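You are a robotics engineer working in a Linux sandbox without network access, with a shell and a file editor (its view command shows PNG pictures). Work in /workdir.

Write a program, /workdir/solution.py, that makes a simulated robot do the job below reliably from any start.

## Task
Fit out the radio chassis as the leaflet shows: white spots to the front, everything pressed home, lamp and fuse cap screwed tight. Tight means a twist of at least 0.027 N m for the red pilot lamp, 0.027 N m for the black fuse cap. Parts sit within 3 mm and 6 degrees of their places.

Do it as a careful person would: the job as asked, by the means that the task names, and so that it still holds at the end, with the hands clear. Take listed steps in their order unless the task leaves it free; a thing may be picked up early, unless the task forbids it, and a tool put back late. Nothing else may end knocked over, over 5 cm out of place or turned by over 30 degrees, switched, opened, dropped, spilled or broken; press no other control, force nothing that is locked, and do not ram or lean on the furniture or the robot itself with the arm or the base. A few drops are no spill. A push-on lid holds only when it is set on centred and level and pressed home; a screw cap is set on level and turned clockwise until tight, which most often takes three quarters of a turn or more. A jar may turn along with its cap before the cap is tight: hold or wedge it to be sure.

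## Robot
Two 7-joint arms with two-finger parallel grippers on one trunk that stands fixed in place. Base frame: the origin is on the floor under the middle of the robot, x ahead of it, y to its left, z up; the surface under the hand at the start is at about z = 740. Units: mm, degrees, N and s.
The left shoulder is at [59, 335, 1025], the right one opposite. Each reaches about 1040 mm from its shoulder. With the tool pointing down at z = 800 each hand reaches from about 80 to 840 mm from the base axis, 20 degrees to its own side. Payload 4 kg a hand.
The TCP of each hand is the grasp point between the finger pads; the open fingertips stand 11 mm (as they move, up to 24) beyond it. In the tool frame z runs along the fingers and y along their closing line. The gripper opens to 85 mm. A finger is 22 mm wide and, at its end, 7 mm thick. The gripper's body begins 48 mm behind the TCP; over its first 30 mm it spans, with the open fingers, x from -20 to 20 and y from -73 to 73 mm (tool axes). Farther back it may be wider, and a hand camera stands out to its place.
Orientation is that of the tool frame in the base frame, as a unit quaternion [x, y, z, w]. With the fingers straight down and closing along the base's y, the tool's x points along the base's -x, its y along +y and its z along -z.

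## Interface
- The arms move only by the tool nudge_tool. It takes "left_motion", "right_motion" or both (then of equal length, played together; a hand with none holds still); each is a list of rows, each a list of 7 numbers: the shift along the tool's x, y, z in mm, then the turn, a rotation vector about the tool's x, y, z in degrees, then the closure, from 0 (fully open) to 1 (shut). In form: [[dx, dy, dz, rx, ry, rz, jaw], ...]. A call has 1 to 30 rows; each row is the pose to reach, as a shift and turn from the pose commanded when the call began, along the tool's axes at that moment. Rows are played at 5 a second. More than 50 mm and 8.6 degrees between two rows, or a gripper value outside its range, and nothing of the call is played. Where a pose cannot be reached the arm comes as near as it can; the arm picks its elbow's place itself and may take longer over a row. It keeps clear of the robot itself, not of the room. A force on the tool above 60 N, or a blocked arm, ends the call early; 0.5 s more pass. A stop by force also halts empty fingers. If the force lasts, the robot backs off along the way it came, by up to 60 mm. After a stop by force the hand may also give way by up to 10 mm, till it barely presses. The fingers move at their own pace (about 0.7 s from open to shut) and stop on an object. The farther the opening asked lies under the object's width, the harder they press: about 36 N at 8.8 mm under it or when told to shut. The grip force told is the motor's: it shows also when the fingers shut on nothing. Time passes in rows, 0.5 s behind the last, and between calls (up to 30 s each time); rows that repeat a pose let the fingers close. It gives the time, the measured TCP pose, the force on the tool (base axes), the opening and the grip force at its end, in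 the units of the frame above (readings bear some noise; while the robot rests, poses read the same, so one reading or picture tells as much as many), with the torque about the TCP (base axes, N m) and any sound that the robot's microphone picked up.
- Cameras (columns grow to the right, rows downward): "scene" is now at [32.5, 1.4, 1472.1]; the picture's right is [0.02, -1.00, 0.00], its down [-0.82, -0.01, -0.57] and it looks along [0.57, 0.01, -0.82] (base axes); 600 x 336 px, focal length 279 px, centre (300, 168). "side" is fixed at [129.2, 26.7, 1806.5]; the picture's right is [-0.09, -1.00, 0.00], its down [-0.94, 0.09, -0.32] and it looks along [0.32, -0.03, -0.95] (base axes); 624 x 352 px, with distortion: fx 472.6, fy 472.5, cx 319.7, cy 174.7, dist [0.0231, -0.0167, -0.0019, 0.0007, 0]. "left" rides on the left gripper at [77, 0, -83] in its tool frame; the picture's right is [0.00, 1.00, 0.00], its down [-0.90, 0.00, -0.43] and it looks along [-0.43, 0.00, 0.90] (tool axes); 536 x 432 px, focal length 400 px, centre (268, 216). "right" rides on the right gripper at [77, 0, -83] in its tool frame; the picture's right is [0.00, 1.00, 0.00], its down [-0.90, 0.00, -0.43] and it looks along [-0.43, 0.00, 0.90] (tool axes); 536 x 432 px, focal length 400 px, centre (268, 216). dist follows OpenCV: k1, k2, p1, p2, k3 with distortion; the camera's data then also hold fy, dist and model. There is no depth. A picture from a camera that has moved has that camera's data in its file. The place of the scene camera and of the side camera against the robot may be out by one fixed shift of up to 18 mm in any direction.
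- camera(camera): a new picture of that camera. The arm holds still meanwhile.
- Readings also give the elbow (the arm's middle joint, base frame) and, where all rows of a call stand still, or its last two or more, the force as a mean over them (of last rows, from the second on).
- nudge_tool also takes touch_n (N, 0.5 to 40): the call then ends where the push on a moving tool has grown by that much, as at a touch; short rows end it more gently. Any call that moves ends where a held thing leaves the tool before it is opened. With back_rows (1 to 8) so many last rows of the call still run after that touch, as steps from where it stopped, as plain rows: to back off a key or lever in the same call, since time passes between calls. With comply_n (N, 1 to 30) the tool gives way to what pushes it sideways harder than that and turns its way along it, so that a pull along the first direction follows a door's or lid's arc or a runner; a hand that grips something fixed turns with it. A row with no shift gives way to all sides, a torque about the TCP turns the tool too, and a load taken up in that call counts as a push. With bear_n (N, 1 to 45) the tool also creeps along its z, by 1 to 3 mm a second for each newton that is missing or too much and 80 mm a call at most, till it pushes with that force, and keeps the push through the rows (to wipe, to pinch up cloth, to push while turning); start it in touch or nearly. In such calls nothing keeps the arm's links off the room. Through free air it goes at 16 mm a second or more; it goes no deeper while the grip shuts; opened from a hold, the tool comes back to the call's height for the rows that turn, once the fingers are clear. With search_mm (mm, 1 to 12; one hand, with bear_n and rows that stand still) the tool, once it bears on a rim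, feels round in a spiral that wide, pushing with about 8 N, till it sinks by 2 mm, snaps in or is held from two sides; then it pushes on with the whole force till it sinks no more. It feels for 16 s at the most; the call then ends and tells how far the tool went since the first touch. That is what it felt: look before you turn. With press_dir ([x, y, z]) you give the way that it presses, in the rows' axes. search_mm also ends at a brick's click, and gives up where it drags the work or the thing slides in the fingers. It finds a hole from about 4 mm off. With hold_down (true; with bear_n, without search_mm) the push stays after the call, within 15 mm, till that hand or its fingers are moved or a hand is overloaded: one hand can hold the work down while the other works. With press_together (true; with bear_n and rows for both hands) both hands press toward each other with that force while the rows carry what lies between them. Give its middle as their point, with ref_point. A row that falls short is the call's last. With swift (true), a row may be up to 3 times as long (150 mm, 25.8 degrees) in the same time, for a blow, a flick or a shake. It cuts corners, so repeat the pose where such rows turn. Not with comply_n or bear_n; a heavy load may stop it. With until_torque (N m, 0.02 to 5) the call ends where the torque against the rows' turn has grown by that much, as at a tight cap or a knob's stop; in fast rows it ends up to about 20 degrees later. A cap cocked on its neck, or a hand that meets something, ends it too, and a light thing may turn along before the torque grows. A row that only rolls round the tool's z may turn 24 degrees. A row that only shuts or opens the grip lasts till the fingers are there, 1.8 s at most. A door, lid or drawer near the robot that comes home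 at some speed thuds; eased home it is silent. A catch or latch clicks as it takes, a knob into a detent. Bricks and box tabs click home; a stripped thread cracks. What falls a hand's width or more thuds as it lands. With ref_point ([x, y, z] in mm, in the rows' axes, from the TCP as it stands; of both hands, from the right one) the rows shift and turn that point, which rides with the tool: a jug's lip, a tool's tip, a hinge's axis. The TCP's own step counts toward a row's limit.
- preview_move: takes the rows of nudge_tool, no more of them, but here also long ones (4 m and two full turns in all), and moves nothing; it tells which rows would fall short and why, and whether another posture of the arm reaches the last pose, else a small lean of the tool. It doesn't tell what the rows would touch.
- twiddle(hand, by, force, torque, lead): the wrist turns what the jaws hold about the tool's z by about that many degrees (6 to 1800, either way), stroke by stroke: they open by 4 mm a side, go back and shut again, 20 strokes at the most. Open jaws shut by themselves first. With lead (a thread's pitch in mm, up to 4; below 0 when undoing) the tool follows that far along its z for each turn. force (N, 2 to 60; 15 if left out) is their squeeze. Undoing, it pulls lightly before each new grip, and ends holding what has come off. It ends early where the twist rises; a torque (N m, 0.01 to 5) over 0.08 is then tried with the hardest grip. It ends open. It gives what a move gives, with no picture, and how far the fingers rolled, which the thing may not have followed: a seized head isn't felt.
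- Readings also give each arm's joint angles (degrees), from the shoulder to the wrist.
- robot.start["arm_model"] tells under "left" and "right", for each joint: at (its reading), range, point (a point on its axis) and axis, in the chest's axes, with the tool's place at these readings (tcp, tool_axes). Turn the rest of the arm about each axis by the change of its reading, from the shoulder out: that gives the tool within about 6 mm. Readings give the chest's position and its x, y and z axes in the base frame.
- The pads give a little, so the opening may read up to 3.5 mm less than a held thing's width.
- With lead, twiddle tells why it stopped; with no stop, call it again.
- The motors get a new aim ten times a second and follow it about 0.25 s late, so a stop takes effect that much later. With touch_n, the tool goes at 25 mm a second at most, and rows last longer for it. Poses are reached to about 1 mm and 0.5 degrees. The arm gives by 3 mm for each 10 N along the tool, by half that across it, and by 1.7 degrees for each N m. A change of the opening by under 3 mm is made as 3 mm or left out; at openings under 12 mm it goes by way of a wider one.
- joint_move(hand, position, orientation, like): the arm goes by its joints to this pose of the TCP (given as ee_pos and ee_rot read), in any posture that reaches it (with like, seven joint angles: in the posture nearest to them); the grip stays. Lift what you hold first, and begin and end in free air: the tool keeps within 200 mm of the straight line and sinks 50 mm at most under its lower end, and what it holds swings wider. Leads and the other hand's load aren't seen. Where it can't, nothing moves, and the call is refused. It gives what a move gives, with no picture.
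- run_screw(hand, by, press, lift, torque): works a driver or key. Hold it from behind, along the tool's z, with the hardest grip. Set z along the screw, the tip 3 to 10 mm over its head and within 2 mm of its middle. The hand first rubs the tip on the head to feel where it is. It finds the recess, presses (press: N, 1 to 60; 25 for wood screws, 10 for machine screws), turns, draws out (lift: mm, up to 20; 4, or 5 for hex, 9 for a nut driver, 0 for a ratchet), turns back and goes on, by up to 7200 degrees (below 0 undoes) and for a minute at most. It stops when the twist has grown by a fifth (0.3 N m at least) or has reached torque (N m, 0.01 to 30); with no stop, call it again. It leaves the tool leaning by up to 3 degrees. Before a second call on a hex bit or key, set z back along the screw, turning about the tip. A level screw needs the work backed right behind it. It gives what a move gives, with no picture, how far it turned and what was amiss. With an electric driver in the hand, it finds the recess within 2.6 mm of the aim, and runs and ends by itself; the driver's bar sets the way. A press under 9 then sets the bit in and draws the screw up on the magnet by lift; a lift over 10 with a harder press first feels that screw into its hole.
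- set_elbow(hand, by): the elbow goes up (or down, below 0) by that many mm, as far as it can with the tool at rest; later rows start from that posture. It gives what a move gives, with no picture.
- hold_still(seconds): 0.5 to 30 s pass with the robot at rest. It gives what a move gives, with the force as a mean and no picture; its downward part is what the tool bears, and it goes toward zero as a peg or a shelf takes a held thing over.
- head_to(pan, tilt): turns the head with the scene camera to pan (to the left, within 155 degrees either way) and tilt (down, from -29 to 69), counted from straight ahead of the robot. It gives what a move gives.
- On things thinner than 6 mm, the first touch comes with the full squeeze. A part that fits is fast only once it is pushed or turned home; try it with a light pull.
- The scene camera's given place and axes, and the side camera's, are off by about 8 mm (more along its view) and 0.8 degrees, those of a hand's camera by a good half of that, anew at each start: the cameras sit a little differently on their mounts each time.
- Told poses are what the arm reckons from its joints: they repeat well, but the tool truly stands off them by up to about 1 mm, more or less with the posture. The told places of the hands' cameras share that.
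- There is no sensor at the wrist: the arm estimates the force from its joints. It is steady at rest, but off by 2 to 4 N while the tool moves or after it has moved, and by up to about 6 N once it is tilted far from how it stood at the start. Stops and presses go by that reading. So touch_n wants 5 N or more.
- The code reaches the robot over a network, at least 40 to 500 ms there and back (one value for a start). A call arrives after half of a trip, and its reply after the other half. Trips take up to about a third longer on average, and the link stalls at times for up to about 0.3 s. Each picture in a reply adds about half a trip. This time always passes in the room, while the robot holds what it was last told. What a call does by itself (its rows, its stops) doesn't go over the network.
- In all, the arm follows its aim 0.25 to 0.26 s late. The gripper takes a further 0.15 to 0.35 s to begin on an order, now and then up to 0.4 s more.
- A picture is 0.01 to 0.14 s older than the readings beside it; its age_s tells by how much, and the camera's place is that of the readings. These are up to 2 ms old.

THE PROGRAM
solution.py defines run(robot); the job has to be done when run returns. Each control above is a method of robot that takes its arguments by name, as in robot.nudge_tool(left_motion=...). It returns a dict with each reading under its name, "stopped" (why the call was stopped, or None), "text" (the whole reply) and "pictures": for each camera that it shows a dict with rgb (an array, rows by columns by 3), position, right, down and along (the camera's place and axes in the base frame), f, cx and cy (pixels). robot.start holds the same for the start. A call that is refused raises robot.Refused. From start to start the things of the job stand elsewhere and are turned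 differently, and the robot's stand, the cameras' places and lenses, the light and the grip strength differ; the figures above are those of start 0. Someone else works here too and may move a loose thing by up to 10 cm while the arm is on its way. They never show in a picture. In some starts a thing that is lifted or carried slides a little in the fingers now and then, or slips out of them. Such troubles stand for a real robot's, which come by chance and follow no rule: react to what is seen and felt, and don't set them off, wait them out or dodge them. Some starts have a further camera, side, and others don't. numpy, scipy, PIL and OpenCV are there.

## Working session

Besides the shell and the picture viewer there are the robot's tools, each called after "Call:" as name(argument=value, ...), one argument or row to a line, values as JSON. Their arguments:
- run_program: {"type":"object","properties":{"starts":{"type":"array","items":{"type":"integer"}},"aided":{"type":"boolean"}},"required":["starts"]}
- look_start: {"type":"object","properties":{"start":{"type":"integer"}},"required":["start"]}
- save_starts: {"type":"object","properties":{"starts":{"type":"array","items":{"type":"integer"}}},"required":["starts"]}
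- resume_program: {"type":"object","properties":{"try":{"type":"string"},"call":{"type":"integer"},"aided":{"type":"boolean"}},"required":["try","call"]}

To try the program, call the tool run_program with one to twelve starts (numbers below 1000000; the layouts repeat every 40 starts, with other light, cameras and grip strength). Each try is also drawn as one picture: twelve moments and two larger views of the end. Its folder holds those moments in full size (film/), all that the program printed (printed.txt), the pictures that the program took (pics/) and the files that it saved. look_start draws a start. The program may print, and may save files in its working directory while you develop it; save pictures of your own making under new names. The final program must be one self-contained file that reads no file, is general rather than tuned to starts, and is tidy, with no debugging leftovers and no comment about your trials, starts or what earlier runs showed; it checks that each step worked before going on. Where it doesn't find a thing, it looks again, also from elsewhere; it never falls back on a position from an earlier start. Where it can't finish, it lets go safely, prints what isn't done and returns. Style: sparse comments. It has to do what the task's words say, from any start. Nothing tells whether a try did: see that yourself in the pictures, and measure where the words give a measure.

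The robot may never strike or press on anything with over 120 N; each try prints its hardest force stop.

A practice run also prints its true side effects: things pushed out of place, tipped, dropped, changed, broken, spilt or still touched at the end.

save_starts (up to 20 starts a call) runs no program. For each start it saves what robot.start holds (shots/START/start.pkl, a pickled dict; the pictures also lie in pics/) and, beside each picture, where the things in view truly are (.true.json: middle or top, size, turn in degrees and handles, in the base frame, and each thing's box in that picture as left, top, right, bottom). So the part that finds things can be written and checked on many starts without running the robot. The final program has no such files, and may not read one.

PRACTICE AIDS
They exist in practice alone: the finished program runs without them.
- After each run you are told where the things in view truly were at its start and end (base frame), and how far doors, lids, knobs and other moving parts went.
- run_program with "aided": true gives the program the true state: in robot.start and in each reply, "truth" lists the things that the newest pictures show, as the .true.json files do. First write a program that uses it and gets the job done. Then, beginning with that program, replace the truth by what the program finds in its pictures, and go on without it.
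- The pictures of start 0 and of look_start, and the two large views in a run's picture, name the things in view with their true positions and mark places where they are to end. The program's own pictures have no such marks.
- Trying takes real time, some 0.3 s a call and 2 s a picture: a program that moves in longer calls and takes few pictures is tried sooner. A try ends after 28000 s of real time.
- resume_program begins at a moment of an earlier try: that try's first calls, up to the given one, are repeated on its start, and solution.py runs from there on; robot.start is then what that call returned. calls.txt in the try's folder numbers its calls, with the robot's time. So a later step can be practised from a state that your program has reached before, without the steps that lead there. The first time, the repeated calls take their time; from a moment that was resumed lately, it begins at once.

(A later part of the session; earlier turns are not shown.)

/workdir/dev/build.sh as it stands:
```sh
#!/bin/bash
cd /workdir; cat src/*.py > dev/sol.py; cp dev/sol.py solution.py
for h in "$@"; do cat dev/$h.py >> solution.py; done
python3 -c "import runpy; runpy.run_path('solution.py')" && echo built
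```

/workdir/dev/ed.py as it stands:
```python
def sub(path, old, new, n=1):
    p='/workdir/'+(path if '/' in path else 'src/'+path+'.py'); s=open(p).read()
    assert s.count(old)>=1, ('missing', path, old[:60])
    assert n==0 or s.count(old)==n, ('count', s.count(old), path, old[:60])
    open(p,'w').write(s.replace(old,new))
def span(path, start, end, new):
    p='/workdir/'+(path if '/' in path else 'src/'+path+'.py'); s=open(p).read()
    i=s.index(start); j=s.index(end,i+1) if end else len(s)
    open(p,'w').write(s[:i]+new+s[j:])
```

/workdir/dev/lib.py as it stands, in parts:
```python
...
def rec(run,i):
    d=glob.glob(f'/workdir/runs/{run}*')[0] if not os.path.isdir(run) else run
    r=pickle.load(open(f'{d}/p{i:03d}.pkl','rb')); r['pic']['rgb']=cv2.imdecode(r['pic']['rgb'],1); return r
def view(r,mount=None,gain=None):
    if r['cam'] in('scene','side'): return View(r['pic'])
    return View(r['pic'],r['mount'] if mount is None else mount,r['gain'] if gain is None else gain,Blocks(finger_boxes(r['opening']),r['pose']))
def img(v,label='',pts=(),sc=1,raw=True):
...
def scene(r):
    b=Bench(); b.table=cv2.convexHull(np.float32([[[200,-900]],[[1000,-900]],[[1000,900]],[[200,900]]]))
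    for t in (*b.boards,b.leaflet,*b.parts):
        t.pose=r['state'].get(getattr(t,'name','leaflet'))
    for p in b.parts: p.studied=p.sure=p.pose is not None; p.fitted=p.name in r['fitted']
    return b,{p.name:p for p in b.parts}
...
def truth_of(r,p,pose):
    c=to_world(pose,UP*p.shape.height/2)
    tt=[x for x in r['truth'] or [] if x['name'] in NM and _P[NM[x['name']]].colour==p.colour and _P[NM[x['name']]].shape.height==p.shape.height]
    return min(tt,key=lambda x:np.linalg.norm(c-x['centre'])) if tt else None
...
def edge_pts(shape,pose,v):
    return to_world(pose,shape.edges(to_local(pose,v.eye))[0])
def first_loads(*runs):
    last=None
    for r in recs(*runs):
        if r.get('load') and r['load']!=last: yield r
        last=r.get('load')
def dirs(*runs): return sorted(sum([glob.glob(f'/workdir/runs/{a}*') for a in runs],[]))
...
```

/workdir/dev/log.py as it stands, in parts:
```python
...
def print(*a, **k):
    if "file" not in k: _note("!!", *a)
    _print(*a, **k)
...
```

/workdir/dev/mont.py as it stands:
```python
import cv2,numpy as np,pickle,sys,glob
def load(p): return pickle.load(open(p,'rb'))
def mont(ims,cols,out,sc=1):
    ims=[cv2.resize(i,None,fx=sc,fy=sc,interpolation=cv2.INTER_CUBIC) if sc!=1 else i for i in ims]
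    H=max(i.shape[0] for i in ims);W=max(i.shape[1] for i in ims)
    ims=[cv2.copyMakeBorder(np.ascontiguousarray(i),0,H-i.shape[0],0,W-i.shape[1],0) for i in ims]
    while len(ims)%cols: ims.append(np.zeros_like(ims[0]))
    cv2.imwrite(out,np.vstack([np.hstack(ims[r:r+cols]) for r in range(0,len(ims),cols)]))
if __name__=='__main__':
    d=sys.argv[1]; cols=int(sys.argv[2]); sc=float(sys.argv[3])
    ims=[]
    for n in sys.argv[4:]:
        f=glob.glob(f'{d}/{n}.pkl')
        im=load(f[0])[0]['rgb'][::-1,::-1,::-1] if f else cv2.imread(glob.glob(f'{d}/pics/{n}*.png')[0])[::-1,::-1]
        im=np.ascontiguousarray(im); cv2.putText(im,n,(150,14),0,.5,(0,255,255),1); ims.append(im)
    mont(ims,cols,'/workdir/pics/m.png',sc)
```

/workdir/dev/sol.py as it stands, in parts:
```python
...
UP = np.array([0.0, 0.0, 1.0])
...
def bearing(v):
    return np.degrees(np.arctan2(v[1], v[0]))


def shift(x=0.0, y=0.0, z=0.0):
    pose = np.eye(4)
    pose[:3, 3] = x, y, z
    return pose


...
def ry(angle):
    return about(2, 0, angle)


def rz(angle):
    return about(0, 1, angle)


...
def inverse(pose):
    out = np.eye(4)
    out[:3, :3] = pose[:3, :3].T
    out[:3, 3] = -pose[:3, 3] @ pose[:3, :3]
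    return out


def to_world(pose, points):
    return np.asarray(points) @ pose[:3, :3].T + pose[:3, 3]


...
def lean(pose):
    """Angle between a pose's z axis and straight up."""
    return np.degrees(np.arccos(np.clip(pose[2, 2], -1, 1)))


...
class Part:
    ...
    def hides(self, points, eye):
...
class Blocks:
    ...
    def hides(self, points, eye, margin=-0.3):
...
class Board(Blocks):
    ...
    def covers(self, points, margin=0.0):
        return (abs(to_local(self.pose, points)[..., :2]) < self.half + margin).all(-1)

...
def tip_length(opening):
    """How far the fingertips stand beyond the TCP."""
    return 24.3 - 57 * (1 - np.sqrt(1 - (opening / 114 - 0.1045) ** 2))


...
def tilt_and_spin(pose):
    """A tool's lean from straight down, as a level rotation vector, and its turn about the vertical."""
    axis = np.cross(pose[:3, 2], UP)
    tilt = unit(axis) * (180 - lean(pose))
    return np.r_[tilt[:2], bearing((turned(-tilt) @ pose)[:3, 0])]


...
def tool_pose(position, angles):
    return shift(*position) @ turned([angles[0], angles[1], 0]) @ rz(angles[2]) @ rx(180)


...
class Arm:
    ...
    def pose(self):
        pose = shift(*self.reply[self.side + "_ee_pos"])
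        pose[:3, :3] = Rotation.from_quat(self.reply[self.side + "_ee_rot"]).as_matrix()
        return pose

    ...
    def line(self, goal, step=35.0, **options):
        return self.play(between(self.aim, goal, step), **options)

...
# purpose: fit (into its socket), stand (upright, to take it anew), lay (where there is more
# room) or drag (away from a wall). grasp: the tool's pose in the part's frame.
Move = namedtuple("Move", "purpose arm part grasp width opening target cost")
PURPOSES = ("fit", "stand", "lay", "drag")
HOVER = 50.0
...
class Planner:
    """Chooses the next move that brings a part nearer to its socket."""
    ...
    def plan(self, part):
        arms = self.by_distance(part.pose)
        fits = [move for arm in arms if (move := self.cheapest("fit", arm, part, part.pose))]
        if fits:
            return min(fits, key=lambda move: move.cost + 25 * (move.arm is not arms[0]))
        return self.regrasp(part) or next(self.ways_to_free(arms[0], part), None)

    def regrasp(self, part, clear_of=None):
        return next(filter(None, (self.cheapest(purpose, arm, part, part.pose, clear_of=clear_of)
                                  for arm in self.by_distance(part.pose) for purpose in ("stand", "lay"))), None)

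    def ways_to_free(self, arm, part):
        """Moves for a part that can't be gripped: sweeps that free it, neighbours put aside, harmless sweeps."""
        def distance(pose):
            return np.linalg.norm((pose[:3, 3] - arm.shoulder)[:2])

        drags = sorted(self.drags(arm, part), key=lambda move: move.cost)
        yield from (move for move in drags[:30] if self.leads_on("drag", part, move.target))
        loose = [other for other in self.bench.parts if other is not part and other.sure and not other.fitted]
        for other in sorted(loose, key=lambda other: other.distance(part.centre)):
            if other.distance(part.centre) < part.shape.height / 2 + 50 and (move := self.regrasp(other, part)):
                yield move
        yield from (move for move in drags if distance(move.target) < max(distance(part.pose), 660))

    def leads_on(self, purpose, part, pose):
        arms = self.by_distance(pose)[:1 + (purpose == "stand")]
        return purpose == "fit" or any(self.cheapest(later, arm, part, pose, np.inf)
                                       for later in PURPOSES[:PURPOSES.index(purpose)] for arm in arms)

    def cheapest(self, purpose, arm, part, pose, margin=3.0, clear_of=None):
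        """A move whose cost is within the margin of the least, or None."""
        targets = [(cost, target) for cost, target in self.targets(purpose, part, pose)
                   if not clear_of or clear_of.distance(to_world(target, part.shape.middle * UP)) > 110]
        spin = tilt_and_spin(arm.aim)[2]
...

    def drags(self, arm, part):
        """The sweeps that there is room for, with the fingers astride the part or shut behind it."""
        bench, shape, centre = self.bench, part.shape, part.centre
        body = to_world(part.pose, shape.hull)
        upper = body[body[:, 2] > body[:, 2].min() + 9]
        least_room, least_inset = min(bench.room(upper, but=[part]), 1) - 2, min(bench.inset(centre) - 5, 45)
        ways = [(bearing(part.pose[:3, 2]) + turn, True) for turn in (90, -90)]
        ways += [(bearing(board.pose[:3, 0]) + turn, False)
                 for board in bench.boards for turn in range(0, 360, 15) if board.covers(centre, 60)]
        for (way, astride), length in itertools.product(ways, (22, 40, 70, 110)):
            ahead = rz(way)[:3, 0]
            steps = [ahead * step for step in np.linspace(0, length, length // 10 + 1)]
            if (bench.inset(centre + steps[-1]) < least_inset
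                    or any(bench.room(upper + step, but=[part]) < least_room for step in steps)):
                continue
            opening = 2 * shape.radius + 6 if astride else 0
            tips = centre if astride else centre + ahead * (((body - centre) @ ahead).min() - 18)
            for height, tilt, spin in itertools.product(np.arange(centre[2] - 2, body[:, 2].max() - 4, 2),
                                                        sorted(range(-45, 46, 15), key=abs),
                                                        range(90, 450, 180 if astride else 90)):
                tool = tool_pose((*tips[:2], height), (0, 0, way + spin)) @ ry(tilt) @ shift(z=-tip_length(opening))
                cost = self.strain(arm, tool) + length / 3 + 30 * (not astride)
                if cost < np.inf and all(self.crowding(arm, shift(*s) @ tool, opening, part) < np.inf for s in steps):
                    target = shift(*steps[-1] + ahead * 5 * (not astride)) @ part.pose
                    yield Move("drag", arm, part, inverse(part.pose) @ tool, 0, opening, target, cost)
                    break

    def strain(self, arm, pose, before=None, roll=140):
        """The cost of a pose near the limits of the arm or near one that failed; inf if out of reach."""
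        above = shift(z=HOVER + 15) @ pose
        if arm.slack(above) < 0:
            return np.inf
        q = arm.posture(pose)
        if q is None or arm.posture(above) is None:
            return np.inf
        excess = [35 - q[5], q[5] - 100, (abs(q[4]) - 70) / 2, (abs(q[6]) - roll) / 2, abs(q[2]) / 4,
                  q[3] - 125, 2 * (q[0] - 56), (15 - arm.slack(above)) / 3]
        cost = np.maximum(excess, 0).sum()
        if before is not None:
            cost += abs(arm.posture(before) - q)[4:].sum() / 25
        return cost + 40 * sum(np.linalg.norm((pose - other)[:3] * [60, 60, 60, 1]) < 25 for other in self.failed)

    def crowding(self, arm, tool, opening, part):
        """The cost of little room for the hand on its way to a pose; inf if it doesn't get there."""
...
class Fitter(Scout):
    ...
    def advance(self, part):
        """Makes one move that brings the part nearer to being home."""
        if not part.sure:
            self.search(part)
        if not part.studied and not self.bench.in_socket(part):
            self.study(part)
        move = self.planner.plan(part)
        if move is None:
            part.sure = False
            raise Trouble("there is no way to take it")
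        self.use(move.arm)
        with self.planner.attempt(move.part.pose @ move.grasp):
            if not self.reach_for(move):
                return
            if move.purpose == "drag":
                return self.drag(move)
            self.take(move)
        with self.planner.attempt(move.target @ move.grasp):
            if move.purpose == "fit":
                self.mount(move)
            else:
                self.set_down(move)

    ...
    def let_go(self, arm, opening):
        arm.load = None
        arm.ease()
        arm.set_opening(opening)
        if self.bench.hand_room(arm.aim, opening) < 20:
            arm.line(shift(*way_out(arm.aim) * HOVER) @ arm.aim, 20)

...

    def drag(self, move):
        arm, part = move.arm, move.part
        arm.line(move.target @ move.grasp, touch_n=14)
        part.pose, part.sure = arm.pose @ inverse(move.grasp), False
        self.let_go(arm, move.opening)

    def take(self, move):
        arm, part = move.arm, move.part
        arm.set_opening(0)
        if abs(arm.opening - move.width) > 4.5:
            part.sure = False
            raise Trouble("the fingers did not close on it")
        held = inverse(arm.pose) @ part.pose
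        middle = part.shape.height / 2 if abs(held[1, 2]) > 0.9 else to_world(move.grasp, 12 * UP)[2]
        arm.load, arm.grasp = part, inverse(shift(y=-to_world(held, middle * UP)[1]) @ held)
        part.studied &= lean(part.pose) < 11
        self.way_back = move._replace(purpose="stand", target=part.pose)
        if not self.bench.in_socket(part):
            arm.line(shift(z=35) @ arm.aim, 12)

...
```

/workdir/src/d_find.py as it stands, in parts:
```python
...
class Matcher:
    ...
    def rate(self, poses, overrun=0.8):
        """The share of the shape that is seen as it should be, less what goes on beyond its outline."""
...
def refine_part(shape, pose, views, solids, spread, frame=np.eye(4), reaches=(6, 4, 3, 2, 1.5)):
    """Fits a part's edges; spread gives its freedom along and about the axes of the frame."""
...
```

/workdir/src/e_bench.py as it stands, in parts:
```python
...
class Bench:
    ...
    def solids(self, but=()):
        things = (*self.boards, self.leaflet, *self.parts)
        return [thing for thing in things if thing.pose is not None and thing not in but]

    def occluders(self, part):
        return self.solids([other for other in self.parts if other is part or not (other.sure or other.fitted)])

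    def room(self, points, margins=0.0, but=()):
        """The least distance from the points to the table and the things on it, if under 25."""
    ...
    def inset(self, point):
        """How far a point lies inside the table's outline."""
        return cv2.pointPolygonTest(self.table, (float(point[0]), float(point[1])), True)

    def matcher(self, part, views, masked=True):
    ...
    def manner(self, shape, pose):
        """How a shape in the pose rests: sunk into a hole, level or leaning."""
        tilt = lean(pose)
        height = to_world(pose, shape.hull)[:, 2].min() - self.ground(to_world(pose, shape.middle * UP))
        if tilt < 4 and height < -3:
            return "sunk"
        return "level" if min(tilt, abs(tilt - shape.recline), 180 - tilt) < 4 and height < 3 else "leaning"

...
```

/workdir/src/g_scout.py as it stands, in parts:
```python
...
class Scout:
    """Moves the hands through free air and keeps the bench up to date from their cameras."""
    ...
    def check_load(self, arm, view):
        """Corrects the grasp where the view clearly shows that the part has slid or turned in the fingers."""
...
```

View /workdir/pics/m.png

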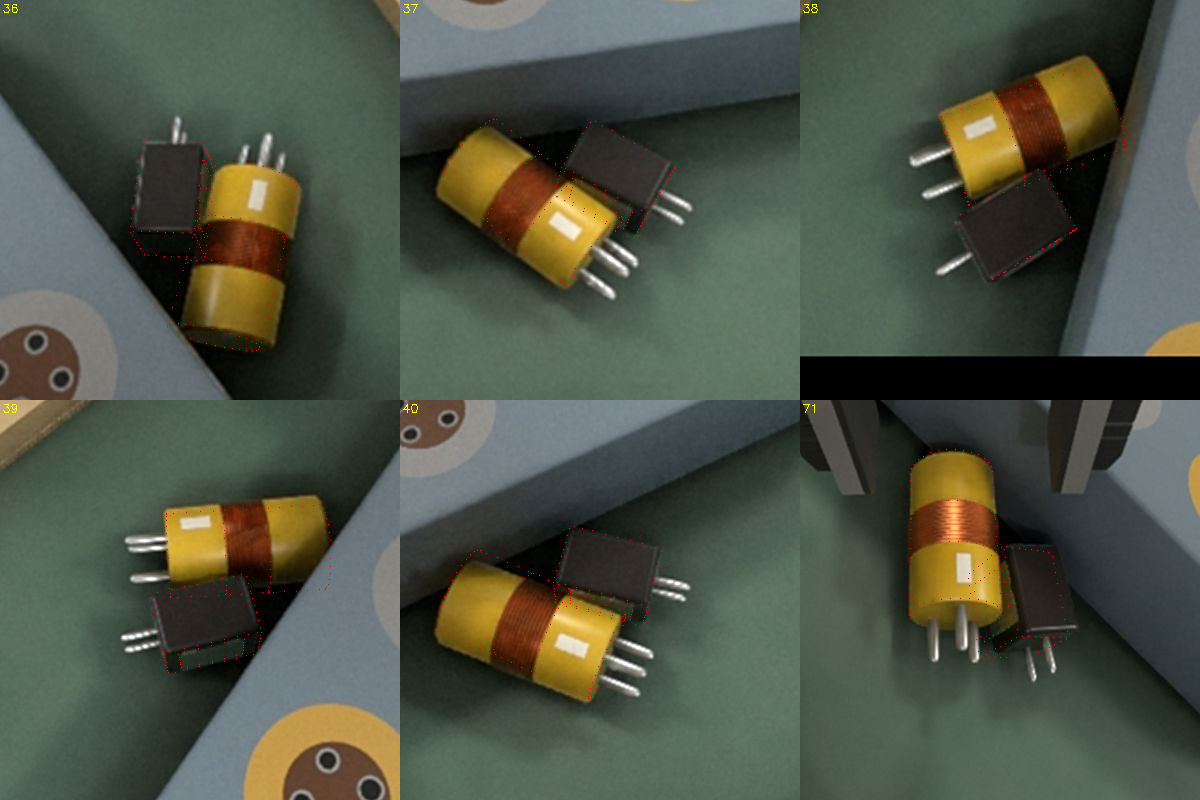

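```bash
cd /workdir/dev && cat > e27.py <<'E'
from ed import *
sub('f_plan','''# room) or drag (away from a wall). grasp: the tool's pose in the part's frame.
''','''# room), sweep or tow (out of a tight spot, pushed by the fingers or slid under their tips).
# grasp: the tool's pose in the part's frame.
''')
sub('f_plan','PURPOSES = ("fit", "stand", "lay", "drag")','PURPOSES = ("fit", "stand", "lay", "sweep")')
sub('f_plan','''        return self.regrasp(part) or next(self.ways_to_free(arms[0], part), None)
''','''        return self.regrasp(part) or next((move for arm in arms for move in self.ways_to_free(arm, part)), None)
''')
span('f_plan','    def ways_to_free(','    def leads_on(','''    def ways_to_free(self, arm, part):
        """Moves for a part that can't be gripped: drags that free it, neighbours put aside, harmless drags."""
        def distance(pose):
            return np.linalg.norm((pose[:3, 3] - arm.shoulder)[:2])

        def harmless(moves):
            return (move for move in moves if distance(move.target) < max(distance(move.part.pose), 660))

        def gap(other, pose):
            return part.distance(to_world(pose, other.shape.hull)).min()

        drags = self.drags(arm, part)
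        yield from (move for move in drags[:30] if self.leads_on("sweep", part, move.target))
        neighbours = sorted((other for other in self.bench.parts if other is not part and other.sure
                             and not other.fitted and gap(other, other.pose) < 45),
                            key=lambda other: gap(other, other.pose))
        yield from filter(None, (self.regrasp(other, part) for other in neighbours))
        yield from (move for other in neighbours for move in harmless(self.drags(arm, other))
                    if gap(other, move.target) > gap(other, other.pose) + 18)
        yield from harmless(drags)

''')
span('f_plan','    def drags(','    def strain(','''    def drags(self, arm, part):
        """The sweeps and tows that there is room for, the cheapest first."""
        bench, centre, axis = self.bench, part.centre, bearing(part.pose[:3, 2])
        if bench.manner(part.shape, part.pose) == "sunk":
            return []
        body = to_world(part.pose, part.shape.hull)
        upper = body[body[:, 2] > body[:, 2].min() + 9]
        least_room, least_inset = min(bench.room(upper, but=[part]), 1) - 2, min(bench.inset(centre) - 5, 45)
        ways = [(axis + turn, "astride", 0) for turn in (90, -90)]
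        ways += [(bearing(board.pose[:3, 0]) + turn, "behind", 30)
                 for board in bench.boards for turn in range(0, 360, 15) if board.covers(centre, 60)]
        ways += [(axis + turn, "atop", 45) for turn in range(0, 360, 30)]
        moves = []
        for (way, contact, extra), length in itertools.product(ways, (22, 40, 70, 110)):
            ahead = rz(way)[:3, 0]
            steps = [ahead * step for step in np.linspace(0, length, length // 10 + 1)]
            if (bench.inset(centre + steps[-1]) < least_inset
                    or any(bench.room(upper + step, but=[part]) < least_room for step in steps)):
                continue
            for tool, opening in self.contacts(part, way, contact):
                cost = self.strain(arm, tool) + length / 3 + extra
                if cost < np.inf and all(self.crowding(arm, shift(*s) @ tool, opening, part) < np.inf for s in steps):
                    target = shift(*steps[-1] + ahead * 5 * (contact == "behind")) @ part.pose
                    moves.append(Move("tow" if contact == "atop" else "sweep", arm, part, inverse(part.pose) @ tool,
                                      0, opening, target, cost))
                    break
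        return sorted(moves, key=lambda move: move.cost)

    @staticmethod
    def contacts(part, way, contact):
        """Tool poses and openings with the fingers astride the part, shut behind it or atop it."""
        shape, tips, ahead = part.shape, part.centre, rz(way)[:3, 0]
        body = to_world(part.pose, shape.hull)
        heights = np.arange(tips[2] - 2, body[:, 2].max() - 4, 2)
        if contact == "astride":
            opening, spins = 2 * shape.radius + 6, way + np.arange(90, 450, 180)
        elif contact == "behind":
            opening, spins = 0, way + np.arange(90, 450, 90)
            tips = tips + ahead * (((body - tips) @ ahead).min() - 18)
        else:
            ridged = not shape.depth and abs(part.pose[2, 2]) < 0.9
            opening, spins = shape.radius * ridged, bearing(part.pose[:3, 2]) + np.arange(0, 360, 180 if ridged else 45)
            heights = [body[:, 2].max() + 7]
        for height, tilt, spin in itertools.product(heights, sorted(range(-45, 46, 15), key=abs), spins):
            yield tool_pose((*tips[:2], height), (0, 0, spin)) @ ry(tilt) @ shift(z=-tip_length(opening)), opening

''')
sub('h_fit','''            if move.purpose == "drag":
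''','''            if move.purpose in ("sweep", "tow"):
''')
span('h_fit','    def drag(','    def take(','''    def drag(self, move):
        arm, part = move.arm, move.part
        goal = move.target @ move.grasp
        if move.purpose == "tow":
            arm.line(shift(z=-14) @ arm.aim, 2, touch_n=7)
            arm.line(shift(z=-3.5) @ arm.aim)
            goal = shift(*(goal - arm.aim)[:2, 3]) @ arm.aim
        arm.line(goal, touch_n=20 if move.purpose == "tow" else 14)
        part.pose, part.sure = shift(*(arm.pose - goal)[:2, 3]) @ move.target, False
        self.let_go(arm, move.opening)

''')
E
python3 e27.py && cd .. && dev/build.sh log && cd dev && cat > tmp.py <<'E'
from lib import *
import mock
print(open('mock.py').read()); print(open('t_plan.py').read())
E
python3 tmp.py 2>&1 | head -60
```

```text
built
Traceback (most recent call last):
  File "/workdir/dev/tmp.py", line 2, in <module>
    import mock
  File "/workdir/dev/mock.py", line 4, in <module>
    n=int(sys.argv[1]); f=[f for f in sorted(glob.glob('runs/*/bench.pkl')) if int(f.split('start')[1].split('/')[0])%40==n][-1]
          ~~~~~~~~^^^
IndexError: list index out of range
```

```bash
cd /workdir/dev && head -12 t_plan.py; cat > mk_resume.py <<'E'
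# usage: mk_resume.py RUN pic  -> dev/resume.py hook holding the state saved with that picture
from lib import *
run,i=sys.argv[1],int(sys.argv[2]); r=rec(run,i); d=dirs(run)[0]
arms={}
for k in range(i+1):
    x=pickle.load(open(f'{d}/p{k:03d}.pkl','rb'))
    if 'mount' in x: arms[x['cam']]=(x['mount'].tolist(),x['gain'].tolist())
S=dict(state={k:v.tolist() for k,v in r['state'].items()},fitted=r['fitted'],arms=arms,table=pickle.load(open(d+'/bench.pkl','rb'))['table'].tolist(),unsure=sys.argv[3:])
open('resume.py','w').write(f'''

_S={S!r}
def _survey(s):
    b=s.bench; b.table=np.float32(_S["table"])
    for t in (*b.boards,b.leaflet,*b.parts): t.pose=np.array(_S["state"][getattr(t,"name","leaflet")])
    for p in b.parts: p.sure=p.name not in _S["unsure"]; p.fitted=p.name in _S["fitted"]
    for a in s.arms: a.mount_error,a.gain=map(np.array,_S["arms"][a.side]); a.jaw=1-a.opening/85 if a.opening<85 else 0
Scout.survey=_survey
''')
E
python3 mk_resume.py 020_start1013 36 crystal
cat >> lib.py <<'E'
def planner_for(b,layout=0):
    import types
    robot=types.SimpleNamespace(start=pickle.load(open(f'/workdir/shots/{layout}/start.pkl','rb')))
    return Planner(b,(Arm(robot,'left'),Arm(robot,'right')))
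def mv(m):
    if not m: return 'NONE'
    a,b=m.part.pose@m.grasp,m.target@m.grasp
    return f"{m.part.name} {m.purpose.upper()} {m.arm.side} cost={m.cost:.0f} w={m.opening:.0f} from {a[:3,3].round()}{tilt_and_spin(a).round()} to {b[:3,3].round()}"
E
cat > tmp.py <<'E'
from lib import *
for i in (41,46,56):
    b,P=scene(rec('020_start1013',i)); pl=planner_for(b,13)
    for k in range(4):
        t=time.time(); m=pl.plan(P['crystal']); print(i,mv(m),round(time.time()-t),flush=True)
        if not m or m.purpose=='fit': break
        m.part.pose=m.target
E
python3 tmp.py
```

```text
"""planning chains with perfect execution; t_plan.py [-v] RUN..."""
from lib import *
vb='-v' in sys.argv
for d in dirs(*[a for a in sys.argv[1:] if a!='-v']):
    if not os.path.exists(d+'/bench.pkl'): continue
    n=int(d.split('start')[-1]); b,P=bench_of(d)
    class R: start=pickle.load(open(f'/workdir/shots/{n%40}/start.pkl','rb'))
    pl=Planner(b,(Arm(R,'left'),Arm(R,'right'))); line=f'{n%40}:'; t0=time.time(); tm=0
    for step in b.steps:
      for p in step*2:
        if p.fitted: continue
        if p.pose is None: line+=f' {p.name}:UNSEEN'; p.fitted=True; continue
41 crystal TOW right cost=52 w=0 from [549. -36. 795.][ -0.   0. -46.] to [528. -30. 795.] 12
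41 crystal LAY right cost=90 w=26 from [516. -18. 769.][-23. -22. 134.] to [416.  71. 769.] 5
41 crystal STAND left cost=156 w=31 from [409.  36. 768.][  44.   -8. -100.] to [611. 102. 794.] 1
41 crystal FIT right cost=5 w=35 from [603.  88. 786.][  0.  -0. 150.] to [ 691. -236.  821.] 1
46 crystal TOW right cost=58 w=0 from [549. -36. 793.][ -0.   0. -45.] to [520.  -8. 793.] 14
46 crystal LAY left cost=45 w=26 from [522. -11. 767.][  0.  -3. -45.] to [487.  10. 770.] 4
46 crystal STAND left cost=158 w=31 from [499.  10. 768.][-0. 37. -0.] to [600.  72. 790.] 2
46 crystal FIT right cost=5 w=35 from [603.  88. 786.][  0.  -0. 170.] to [ 691. -236.  821.] 1
56 crystal TOW right cost=52 w=0 from [550. -34. 798.][ -0.  -0. 137.] to [534. -19. 798.] 8
56 crystal STAND right cost=180 w=31 from [517.  -7. 769.][-27. -40. 133.] to [588.  93. 794.] 1
56 crystal FIT right cost=10 w=31 from [603.  88. 792.][  0.  -0. 160.] to [ 691. -236.  827.] 0
```

```bash
cd /workdir && cat > dev/upto4.py <<'E'

_sv=Scout.survey
def _sv2(s):
    _sv(s); s.bench.steps=s.bench.steps[:4]
Scout.survey=_sv2
Scout.inspect=lambda s: True
E
dev/build.sh resume upto4 log; sed -n '178,184p' runs/020_start1013/calls.txt | cut -c1-100
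```

```text
built
178 449.7 s nudge_tool
179 450.9 s nudge_tool
180 453.1 s nudge_tool
181 454.5 s nudge_tool
182 455.7 s nudge_tool
183 457.5 s nudge_tool
184 457.6 s camera
```

Call:
resume_program(
  try="020_start1013",
  call=182,
  aided=true,
)

```text
start 1013: the program ran to its end; ended at 1361 s after 479 calls; force stops 0; side effects: none; picture: runs/021_start1013/film.png
truly, at the start (base frame, mm): radio chassis middle [577.0, -162.0, 793.0], turned -4.0 degrees; black fuse cap middle [468.0, -476.0, 762.0], turned -105.0 degrees; red pilot lamp middle [489.0, -399.0, 764.0], turned -105.0 degrees; tuning knob middle [402.0, -416.0, 768.0], turned -105.0 degrees; small radio knob middle [422.0, -339.0, 768.0], turned -105.0 degrees; small radio knob middle [381.0, -494.0, 768.0], turned -105.0 degrees; black crystal holder middle [530.0, 169.0, 768.0], turned -104.0 degrees; orange capacitor middle [602.0, 89.0, 782.0], turned -104.0 degrees; green plug-in coil middle [806.0, 264.0, 754.0], turned -3.0 degrees; yellow plug-in coil middle [573.0, -28.0, 754.0], turned -146.0 degrees; blue plug-in coil middle [772.0, -2.0, 754.0], turned 167.0 degrees; screening can middle [587.0, -383.0, 791.0], turned -105.0 degrees; screening can middle [566.0, -461.0, 791.0], turned -105.0 degrees; screening can middle [545.0, -538.0, 791.0], turned -105.0 degrees; red radio valve middle [806.0, 137.0, 756.0], turned 146.0 degrees; gold radio valve middle [733.0, 241.0, 793.0], turned -104.0 degrees
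truly, at the end (base frame, mm): radio chassis middle [577.0, -162.0, 793.0], turned -4.0 degrees; tuning knob middle [450.0, -221.0, 807.0], turned -71.0 degrees; small radio knob middle [512.0, -225.0, 807.0], turned -86.0 degrees; small radio knob middle [568.0, -229.0, 807.0], turned -61.0 degrees; black crystal holder middle [690.0, -236.0, 803.0], turned 176.0 degrees; orange capacitor middle [664.0, -174.0, 818.0], turned -4.0 degrees; green plug-in coil middle [456.0, -153.0, 813.0], turned -4.0 degrees; yellow plug-in coil middle [527.0, -158.0, 813.0], turned -4.0 degrees; blue plug-in coil middle [681.0, 154.0, 773.0], turned -167.0 degrees; screening can middle [587.0, -383.0, 791.0], turned -105.0 degrees; screening can middle [566.0, -461.0, 791.0], turned -105.0 degrees; screening can middle [545.0, -538.0, 791.0], turned -105.0 degrees; red radio valve middle [806.0, 137.0, 756.0], turned 146.0 degrees; gold radio valve middle [733.0, 241.0, 793.0], turned -104.0 degrees; grey radio valve middle [690.0, 67.0, 798.0], turned -104.0 degrees; clear radio valve middle [646.0, 370.0, 758.0], turned 77.0 degrees
blue coil: it is not where it was
blue coil: it is not where it was
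blue coil: it did not go all the way down
blue coil: it is not where it was
blue coil: it is not where it was
blue coil: it is not where it was
blue coil: it is not where it was
blue coil: it is not where it was
blue coil: it is not where it was
Stopping: a step of the leaflet could not be finished.
Not done: blue coil, can over the green coil, can over the yellow coil, can over the blue coil, clear valve, grey valve, gold valve, red valve.
real 1485 cpu 72 pics 101
```

```bash
cd /workdir && grep -n "plan crystal TOW" -A11 runs/021_start1013/log.txt | cut -c1-170 | head -30; grep "plan\|!!\|PIC\|recognise blue\|load blue" runs/021_start1013/log.txt | sed -n '/plan crystal FIT/,$p' | cut -c1-180 | awk '/PIC/{printf "%s ", $2; next}{print}' | head -40
```

```text
18:    plan crystal TOW right cost=52 w=0/0 tips=[19.  0. 26.] from [548. -36. 794.][ -0.   0. -45.] to [533. -21. 794.][ -0.   0. -45.] (8.6s)
19-#15 t=498 r nudge14  p=548.2,-36.3,844.0 a=0,0,-45 w=0.0 F=3,-1,0 q=31,46,1,76,-1,58,-75   
20-#16 PIC5 right
21-    recognise crystal n=1 merit=0.77 at=[529. -18. 752.] lean=90 err=[-0.1  0.1 -0.4] tilt=90/90 yaw=126/134.0 (0.3s)
22-#17 t=499 r nudge1  p=548.1,-36.6,844.1 a=0,0,-44 w=0.0 F=2,-2,0 q=31,46,0,76,-1,58,-74   
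23-#18 t=502 r nudge2 {'touch_n': 9} p=547.8,-35.9,793.3 a=0,0,-44 w=0.0 F=2,-1,0 q=31,50,1,78,-1,52,-74   
24-#19 t=504 r nudge7 {'touch_n': 7} p=547.8,-35.9,788.0 a=0,0,-44 w=0.0 F=2,-1,2 q=31,50,1,78,-1,51,-74  stopped in row 6 (right hand): TOUCH 
25-#20 t=505 r nudge1  p=548.1,-35.6,787.9 a=0,-0,-44 w=0.0 F=1,-2,6 q=31,50,1,78,-1,51,-74   
26-#21 t=506 r nudge1 {'touch_n': 20} p=535.5,-21.2,787.9 a=0,-0,-44 w=0.0 F=3,-3,8 q=33,50,1,79,-1,50,-76   
27-#22 t=507 r nudge1  p=535.4,-21.1,787.9 a=0,-0,-44 w=0.0 F=2,-2,2 q=33,50,1,79,-1,50,-76   
28-#23 t=508 r nudge3  p=535.5,-22.0,838.1 a=0,-0,-44 w=0.0 F=3,0,-1 q=33,46,1,77,-1,57,-76   
29-#24 t=510 r nudge4  p=535.3,-21.3,930.5 a=-0,0,-45 w=85.3 F=2,-1,0 q=34,40,2,69,-1,71,-77   
--
44:    plan crystal TOW right cost=52 w=0/0 tips=[19.  0. 26.] from [537. -22. 794.][ -0.   0. -44.] to [531.  -1. 794.][ -0.   0. -44.] (18.9s)
45-#36 t=558 r nudge15  p=537.2,-22.0,844.7 a=-0,-0,-44 w=0.0 F=1,-1,-0 q=33,46,1,76,-1,58,-77   
46-#37 PIC11 right
47-    recognise crystal n=1 merit=0.80 at=[518.  -4. 752.] lean=90 err=[ 0.5  0.  -0.3] tilt=90/90 yaw=-14/135.0 (0.3s)
48-#38 t=559 r nudge1  p=537.1,-22.2,844.2 a=-0,-0,-43 w=0.0 F=2,-2,-0 q=33,46,1,76,-0,58,-76   
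49-#39 t=562 r nudge2 {'touch_n': 9} p=536.5,-21.8,794.3 a=-0,-0,-43 w=0.0 F=2,-3,3 q=33,50,1,79,-1,52,-76   
50-#40 t=564 r nudge7 {'touch_n': 7} p=536.9,-22.0,788.0 a=-0,-0,-43 w=0.0 F=1,-2,2 q=33,50,1,79,-1,51,-76  stopped in row 7 (right hand): TOUCH 
51-#41 t=565 r nudge1  p=537.2,-21.7,787.9 a=-0,-0,-43 w=0.0 F=0,-3,6 q=33,50,1,79,-1,51,-76   
52-#42 t=566 r nudge1 {'touch_n': 20} p=532.7,-1.9,788.0 a=-0,-0,-43 w=0.0 F=2,-4,6 q=35,51,1,77,-1,52,-78   
53-#43 t=567 r nudge1  p=532.6,-2.1,788.0 a=-0,-0,-43 w=0.0 F=2,-1,1 q=35,51,1,77,-1,52,-77   
54-#44 t=568 r nudge3  p=532.8,-2.3,837.6 a=-0,-0,-43 w=0.0 F=2,-1,-2 q=35,47,1,75,-1,58,-77   
55-#45 t=570 r nudge4  p=533.2,-1.8,930.2 a=0,0,-45 w=85.3 F=0,-0,-1 q=36,41,2,67,-2,71,-78   
    plan crystal FIT right cost=4 w=23/35 tips=[ 0. -0. 14.] from [603.  88. 786.][ -0.   0. -30.] to [ 691. -236.  821.][  0.   0. -94.] (0.7s)
PIC23 PIC24 PIC25 PIC26     recognise blue coil n=2 merit=1.16 at=[780.  29. 754.] lean=90 err=[ 0.5 -0.6  0.1] tilt=90/90 yaw=-13/167.0 (0.3s)
    plan blue coil LAY left cost=85 w=28/35 tips=[ 1. -4. 48.] from [763. -17. 773.][ -4. -17.  77.] to [681. 132. 792.][  3. -17. 100.] (1.3s)
PIC27     recognise blue coil n=1 merit=1.00 at=[779.  27. 754.] lean=90 err=[ 0.2 -1.9  0. ] tilt=90/90 yaw=-13/167.0 (0.1s)
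PIC28     load blue coil foot moved [0. 0. 0.] turned [0. 0. 0.] err=[ 0.5 -1.8  0.3] tilt=90/90 yaw=10/-169.0
PIC29 PIC30     recognise blue coil n=2 merit=1.25 at=[679. 181. 773.] lean=90 err=[ 0.3 -1.1 -0.1] tilt=90/90 yaw=10/-170.0 (0.3s)
    plan blue coil STAND left cost=256 w=28/35 tips=[ 0. -1. 34.] from [681. 136. 792.][ 33. -10. -75.] to [624. 186. 791.][ 55. -23.  67.] (0.4s)
PIC31     recognise blue coil n=1 merit=0.00  (0.0s)
!! blue coil: it is not where it was
PIC32 PIC33 PIC34     recognise blue coil n=3 merit=0.89 at=[679. 181. 773.] lean=90 err=[ 0.3 -1.2  0.1] tilt=90/90 yaw=10/-170.0 (0.5s)
PIC35 PIC36     recognise blue coil n=2 merit=1.20 at=[679. 181. 773.] lean=90 err=[ 0.2 -1.1 -0.1] tilt=90/90 yaw=10/-170.0 (0.3s)
    plan blue coil STAND left cost=296 w=28/35 tips=[ 0. -1. 34.] from [681. 136. 792.][ 33. -10. -75.] to [624. 186. 791.][ 55. -23.  67.] (0.4s)
PIC37     recognise blue coil n=1 merit=0.00  (0.0s)
!! blue coil: it is not where it was
PIC38 PIC39 PIC40     recognise blue coil n=3 merit=0.71 at=[679. 182. 773.] lean=90 err=[ 0.4 -0.9 -0. ] tilt=90/90 yaw=10/-170.0 (0.5s)
PIC41 PIC42     recognise blue coil n=2 merit=0.93 at=[680. 181. 773.] lean=90 err=[ 0.8 -1.2 -0. ] tilt=90/90 yaw=8/-170.0 (0.3s)
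    plan blue coil STAND left cost=329 w=28/40 tips=[ 0. -1. 34.] from [681. 136. 792.][ 32. -11. -77.] to [624. 186. 791.][ 55. -23.  67.] (0.5s)
PIC43     recognise blue coil n=1 merit=0.51 at=[680. 180. 773.] lean=90 err=[-0.7 -3.1 -0. ] tilt=90/90 yaw=7/-170.0 (0.2s)
PIC44     load blue coil foot moved [ 4.5 -0.2  4.7] turned [ 0.  10.4 -0. ] err=[-0.3 -0.2  4.2] tilt=10/3 yaw=140/-118.0
PIC45     load blue coil foot moved [0. 0. 0.] turned [0. 0. 0.] err=[-0.6  0.5  2.9] tilt=0/12 yaw=140/-118.0
!! blue coil: it did not go all the way down
PIC46     load blue coil foot moved [0. 0. 0.] turned [0. 0. 0.] err=[ 0.7 -3.6 -0.9] tilt=90/105 yaw=7/-114.0
PIC47 PIC48     plan yellow coil LAY left cost=62 w=28/40 tips=[-1. -6. 35.] from [578. -27. 771.][-11.   3. -55.] to [584. 120. 790.][-11.   4. -59.] (1.4s)
PIC49 PIC50 PIC51 PIC52     plan yellow coil STAND left cost=156 w=28/40 tips=[-0. -5. 45.] from [594.  96. 788.][ 26.  15. -60.] to [623. 159. 803.][ -56.   21. -110.] (0.1s)
PIC53 PIC54 PIC55     plan yellow coil FIT left cost=9 w=28/40 tips=[-0.  0. 32.] from [616. 145. 802.][-0. -0. 59.] to [ 527. -158.  837.][  0.   0. -94.] (0.0s)
PIC56 PIC57 PIC58 PIC59     plan green coil STAND left cost=181 w=28/40 tips=[-1. -3. 46.] from [806. 289. 771.][-30.  -6. -96.] to [608. 130. 804.][  52.  -29. -119.] (0.4s)
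PIC60 PIC61 PIC62     plan green coil FIT left cost=14 w=28/40 tips=[-0. -0. 32.] from [616. 145. 802.][  -0.   -0. -159.] to [ 456. -153.  837.][ -0.   0. -64.] (0.0s)
PIC63 PIC64 PIC65 PIC66 PIC67     recognise blue coil n=3 merit=0.62 at=[673. 185. 773.] lean=90 err=[-0.   0.1 -0.1] tilt=90/90 yaw=14/-167.0 (0.6s)
PIC68 PIC69     recognise blue coil n=2 merit=0.99 at=[673. 184. 773.] lean=90 err=[ 0.  -0.6 -0.2] tilt=90/90 yaw=14/-167.0 (0.4s)
    plan blue coil STAND left cost=337 w=28/35 tips=[ 0. -1. 34.] from [679. 139. 792.][ 33.  -8. -72.] to [631. 223. 791.][-60.   3. -93.] (0.5s)
PIC70     recognise blue coil n=1 merit=0.00  (0.1s)
!! blue coil: it is not where it was
PIC71 PIC72 PIC73     recognise blue coil n=3 merit=0.66 at=[674. 185. 773.] lean=90 err=[ 0.  -0.4 -0.2] tilt=90/90 yaw=13/-167.0 (0.6s)
PIC74 PIC75     recognise blue coil n=2 merit=1.00 at=[674. 184. 773.] lean=90 err=[ 0.1 -1.  -0.3] tilt=90/90 yaw=13/-167.0 (0.4s)
    plan blue coil STAND left cost=377 w=28/35 tips=[ 0. -1. 34.] from [679. 139. 792.][ 33.  -8. -72.] to [631. 223. 791.][-60.   3. -93.] (0.5s)
PIC76     recognise blue coil n=1 merit=0.00  (0.1s)
!! blue coil: it is not where it was
PIC77 PIC78 PIC79     recognise blue coil n=3 merit=0.63 at=[674. 184. 773.] lean=90 err=[ 0.4 -0.7  0.2] tilt=90/90 yaw=13/-167.0 (0.6s)
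PIC80 PIC81     recognise blue coil n=2 merit=0.90 at=[674. 184. 773.] lean=90 err=[-0.4 -1.   0.1] tilt=90/90 yaw=13/-167.0 (0.3s)
    plan blue coil STAND left cost=408 w=28/40 tips=[ 0. -1. 34.] from [678. 139. 792.][ 33.  -8. -73.] to [631. 223. 791.][-60.   3. -93.] (0.4s)
```

```bash
cd /workdir/dev && cat > tmp.py <<'E'
from lib import *
ims=[]
for i in (31,43,44,45):
    r=rec('021_start1013',i); v=view(r); b,P=scene(r); p=P['blue coil']
    ims.append(img(v,i,[(edge_pts(p.shape,p.pose,v),(0,0,255))]))
    if i<44:
        m=b.matcher(p,[v]); print(m.rate(p.pose[None]), refine_part(p.shape,p.pose,[v],b.occluders(p),(2,2,.3,.6,.6,4))[1], [getattr(s,'name','leaf') for s in b.solids([p]) if s.hides(p.centre[None],v.eye)[0]])
mont(ims,4,'/workdir/pics/m.png',0.7)
E
python3 tmp.py
```

```text
[-0.] 0.0 ['grey valve']
[0.15] 0.5806451439857483 ['grey valve']
```

View /workdir/pics/m.png

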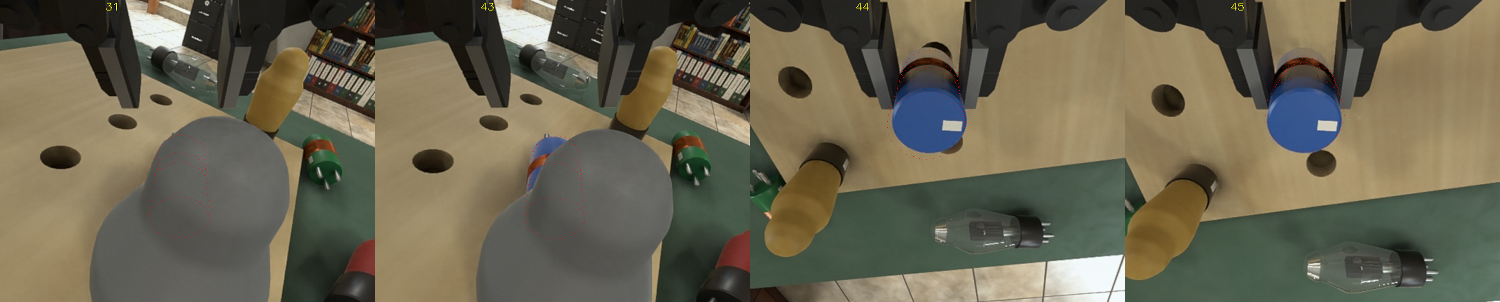

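```bash
cd /workdir/dev && cat > mk_loads.py <<'E'
from lib import *
out=[]
for r in first_loads(*sys.argv[1:]):
    b,P=scene(r); part=P[r['load']]; t=truth_of(r,part,part.pose)
    if not t or np.linalg.norm(to_world(part.pose,UP*part.shape.height/2)-t['centre'])>40: continue
    out.append((r['dir'],r['i'],r['id'],t))
pickle.dump(out,open('loads.pkl','wb')); print(len(out))
E
python3 mk_loads.py 015 016 017 018 019 021
cat > t_load3.py <<'E'
from lib import *
import types
rows=[]
for d,i,id_,t in pickle.load(open('loads.pkl','rb')):
    r=rec(d,i); v=view(r); b,P=scene(r); part=P[r['load']]; part.studied=False
    arm=types.SimpleNamespace(load=part,pose=r['pose']); before=part.pose
    Scout.check_load(types.SimpleNamespace(bench=b),arm,v)
    plumb = arm.pose @ ry(bearing(-arm.pose[2, 2::-2]))
    e=lambda p: ((t['centre']-to_world(p,UP*part.shape.height/2))@plumb[:3,:3])[::2].round(1)
    kind='fit' if b.chassis.covers(before[:3,3]) else 'stand' if lean(before)<20 else 'lay'
    changed=part.pose is not before
    rows.append((kind,*e(before),t['tilt']-lean(before)))
    if changed or np.abs(e(before)).max()>3 or abs(t['tilt']-lean(before))>4:
        print(id_,kind,part.name[:9],f'tool {180-lean(arm.pose):.0f} err {e(before)}>{e(part.pose) if changed else "same"} lean {lean(before):.0f}>{lean(part.pose):.0f} true {t["tilt"]}',flush=True)
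for k in('fit','stand','lay'):
    a=np.array([r[1:] for r in rows if r[0]==k]); print(k,len(a),np.percentile(abs(a),[50,90],axis=0).ravel())
E
time python3 t_load3.py
```

```text
808
015.129.048 stand crystal tool 45 err [-0.4 -2.1]>[-1.9 -2.1] lean 0>6 true 0
015.129.054 stand blue coil tool 45 err [0.2 0.2]>[-1.8 -1.9] lean 0>3 true 1
015.133.051 fit crystal tool 0 err [-1.8  3.5]>[-0.9 -1.2] lean 0>0 true 0
015.133.069 lay yellow co tool 7 err [1.4 4.8]>[ 1.3 -0.4] lean 90>101 true 99
015.133.077 lay yellow co tool 7 err [-0.1  8.1]>[0.5 0.9] lean 90>117 true 112
015.153.089 stand gold valv tool 52 err [-0.3  1.7]>[-0.7  0.8] lean 0>3 true 1
015.156.057 lay crystal tool 24 err [ 0.2 -4.2]>[-0.1 -1. ] lean 90>84 true 81
017.166.070 fit can over  tool 16 err [2.  1.6]>[ 0.7 -0.2] lean 0>1 true 1
017.167.046 stand crystal tool 45 err [-0.4 -1.6]>[-2.1 -1.9] lean 0>4 true 1
017.172.050 lay crystal tool 8 err [ 1.6 -3.2]>same lean 90>90 true 87
017.172.095 lay gold valv tool 29 err [-0.1  1.2]>same lean 88>88 true 81
017.176.054 fit yellow co tool 0 err [0.8 2.3]>[ 1.1 -0.1] lean 0>1 true 0
017.176.057 fit green coi tool 16 err [1.1 3.3]>[0.7 0.7] lean 1>1 true 1
017.182.088 stand green coi tool 60 err [-7.3  1.3]>same lean 0>0 true 3
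017.182.118 fit gold valv tool 1 err [-0.6  3.3]>same lean 0>0 true 1
017.184.125 stand red valve tool 60 err [-1.7  1.2]>[-2.2  1.1] lean 1>3 true 1
017.190.047 fit blue coil tool 7 err [-1.   2.6]>[-0.2 -0.3] lean 0>1 true 0
017.190.060 fit can over  tool 14 err [0.9 4.9]>[0.6 0. ] lean 0>2 true 3
017.196.042 lay crystal tool 24 err [1.4 1.2]>[ 0.5 -3. ] lean 90>74 true 75
017.199.045 lay crystal tool 8 err [1.8 3.1]>[1.7 0.2] lean 90>87 true 85
018.200.047 fit blue coil tool 0 err [0.1 0.6]>[ 1.1 -1.5] lean 0>1 true 0
018.200.067 fit can over  tool 1 err [0.2 8.4]>[0.  0.3] lean 0>1 true 0
018.201.080 fit yellow co tool 1 err [0.1 0.6]>[-0.1 -1.5] lean 0>4 true 1
018.202.086 stand red valve tool 60 err [0.3 1.4]>[-0.   1.3] lean 1>3 true 1
018.203.062 fit green coi tool 0 err [-1.5  1.9]>[-0.4 -0.8] lean 0>2 true 1
018.203.066 fit can over  tool 1 err [1.2 3. ]>[0.6 0.2] lean 0>1 true 0
018.205.038 stand crystal tool 55 err [-1.3 -0.5]>same lean 0>0 true 5
018.205.048 lay crystal tool 12 err [ 1.1 -4.2]>same lean 90>90 true 86
018.205.064 fit crystal tool 0 err [0.4 0.1]>[ 1.2 -2.7] lean 0>2 true 0
018.205.101 lay gold valv tool 3 err [ 6.3 15. ]>[  6.3 -11.7] lean 88>88 true 60
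018.206.042 stand blue coil tool 45 err [1.7 2. ]>[-0.1 -1.3] lean 0>1 true 0
018.208.052 stand blue coil tool 45 err [ 1.  -0.1]>[-0.  -4.1] lean 0>1 true 1
018.211.040 fit capacitor tool 0 err [-0.1 10.2]>[ 0.1 -0.5] lean 0>0 true 1
018.214.042 stand crystal tool 45 err [-0.3 -2.1]>[-1.8 -1.9] lean 0>6 true 0
018.218.038 lay crystal tool 45 err [-2.2  1.8]>[-2.1 -0.8] lean 90>97 true 86
018.227.058 stand green coi tool 30 err [-3.7  1.7]>[-2.9  1.8] lean 0>3 true 4
018.227.114 stand gold valv tool 30 err [-3.8  2.2]>same lean 0>0 true 2
019.219.038 stand crystal tool 55 err [-1.2 -1.5]>same lean 0>0 true 5
019.219.040 fit crystal tool 1 err [0.7 0.8]>[ 1.8 -1.8] lean 0>2 true 0
019.221.042 lay crystal tool 22 err [1.7 0.4]>[ 2.6 -7.5] lean 90>85 true 81
019.225.047 fit yellow co tool 0 err [0.1 3.5]>[ 0.8 -0.5] lean 0>0 true 0
019.226.043 lay crystal tool 25 err [ 0.7 -2. ]>same lean 90>90 true 85
019.226.047 stand crystal tool 45 err [-0.1 -1.4]>[-1.7 -1.2] lean 0>7 true 0
019.228.088 stand grey valv tool 45 err [-0.4  0.6]>[-1.1  1.5] lean 0>2 true 0
019.229.048 lay blue coil tool 18 err [-2.6  3.5]>same lean 90>90 true 87
019.231.067 fit can over  tool 7 err [-1.3  3.3]>[-0.5  0.5] lean 0>1 true 1
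019.250.086 stand gold valv tool 45 err [0.9 1.9]>[ 0.4 -2.1] lean 0>4 true 0
021.1013.018 lay crystal tool 3 err [ 3.9 -5.8]>same lean 90>90 true 89
021.1013.044 stand blue coil tool 60 err [0.8 3.2]>[0.3 4.2] lean 0>10 true 3
fit 583 [0.6  0.3  0.29 1.3  0.9  0.84]
stand 151 [0.5  0.7  0.4  1.4  1.9  1.54]
lay 74 [0.7  0.5  0.39 2.08 3.17 5.01]
real	1m7.075s
user	1m6.632s
sys	0m0.564s
```

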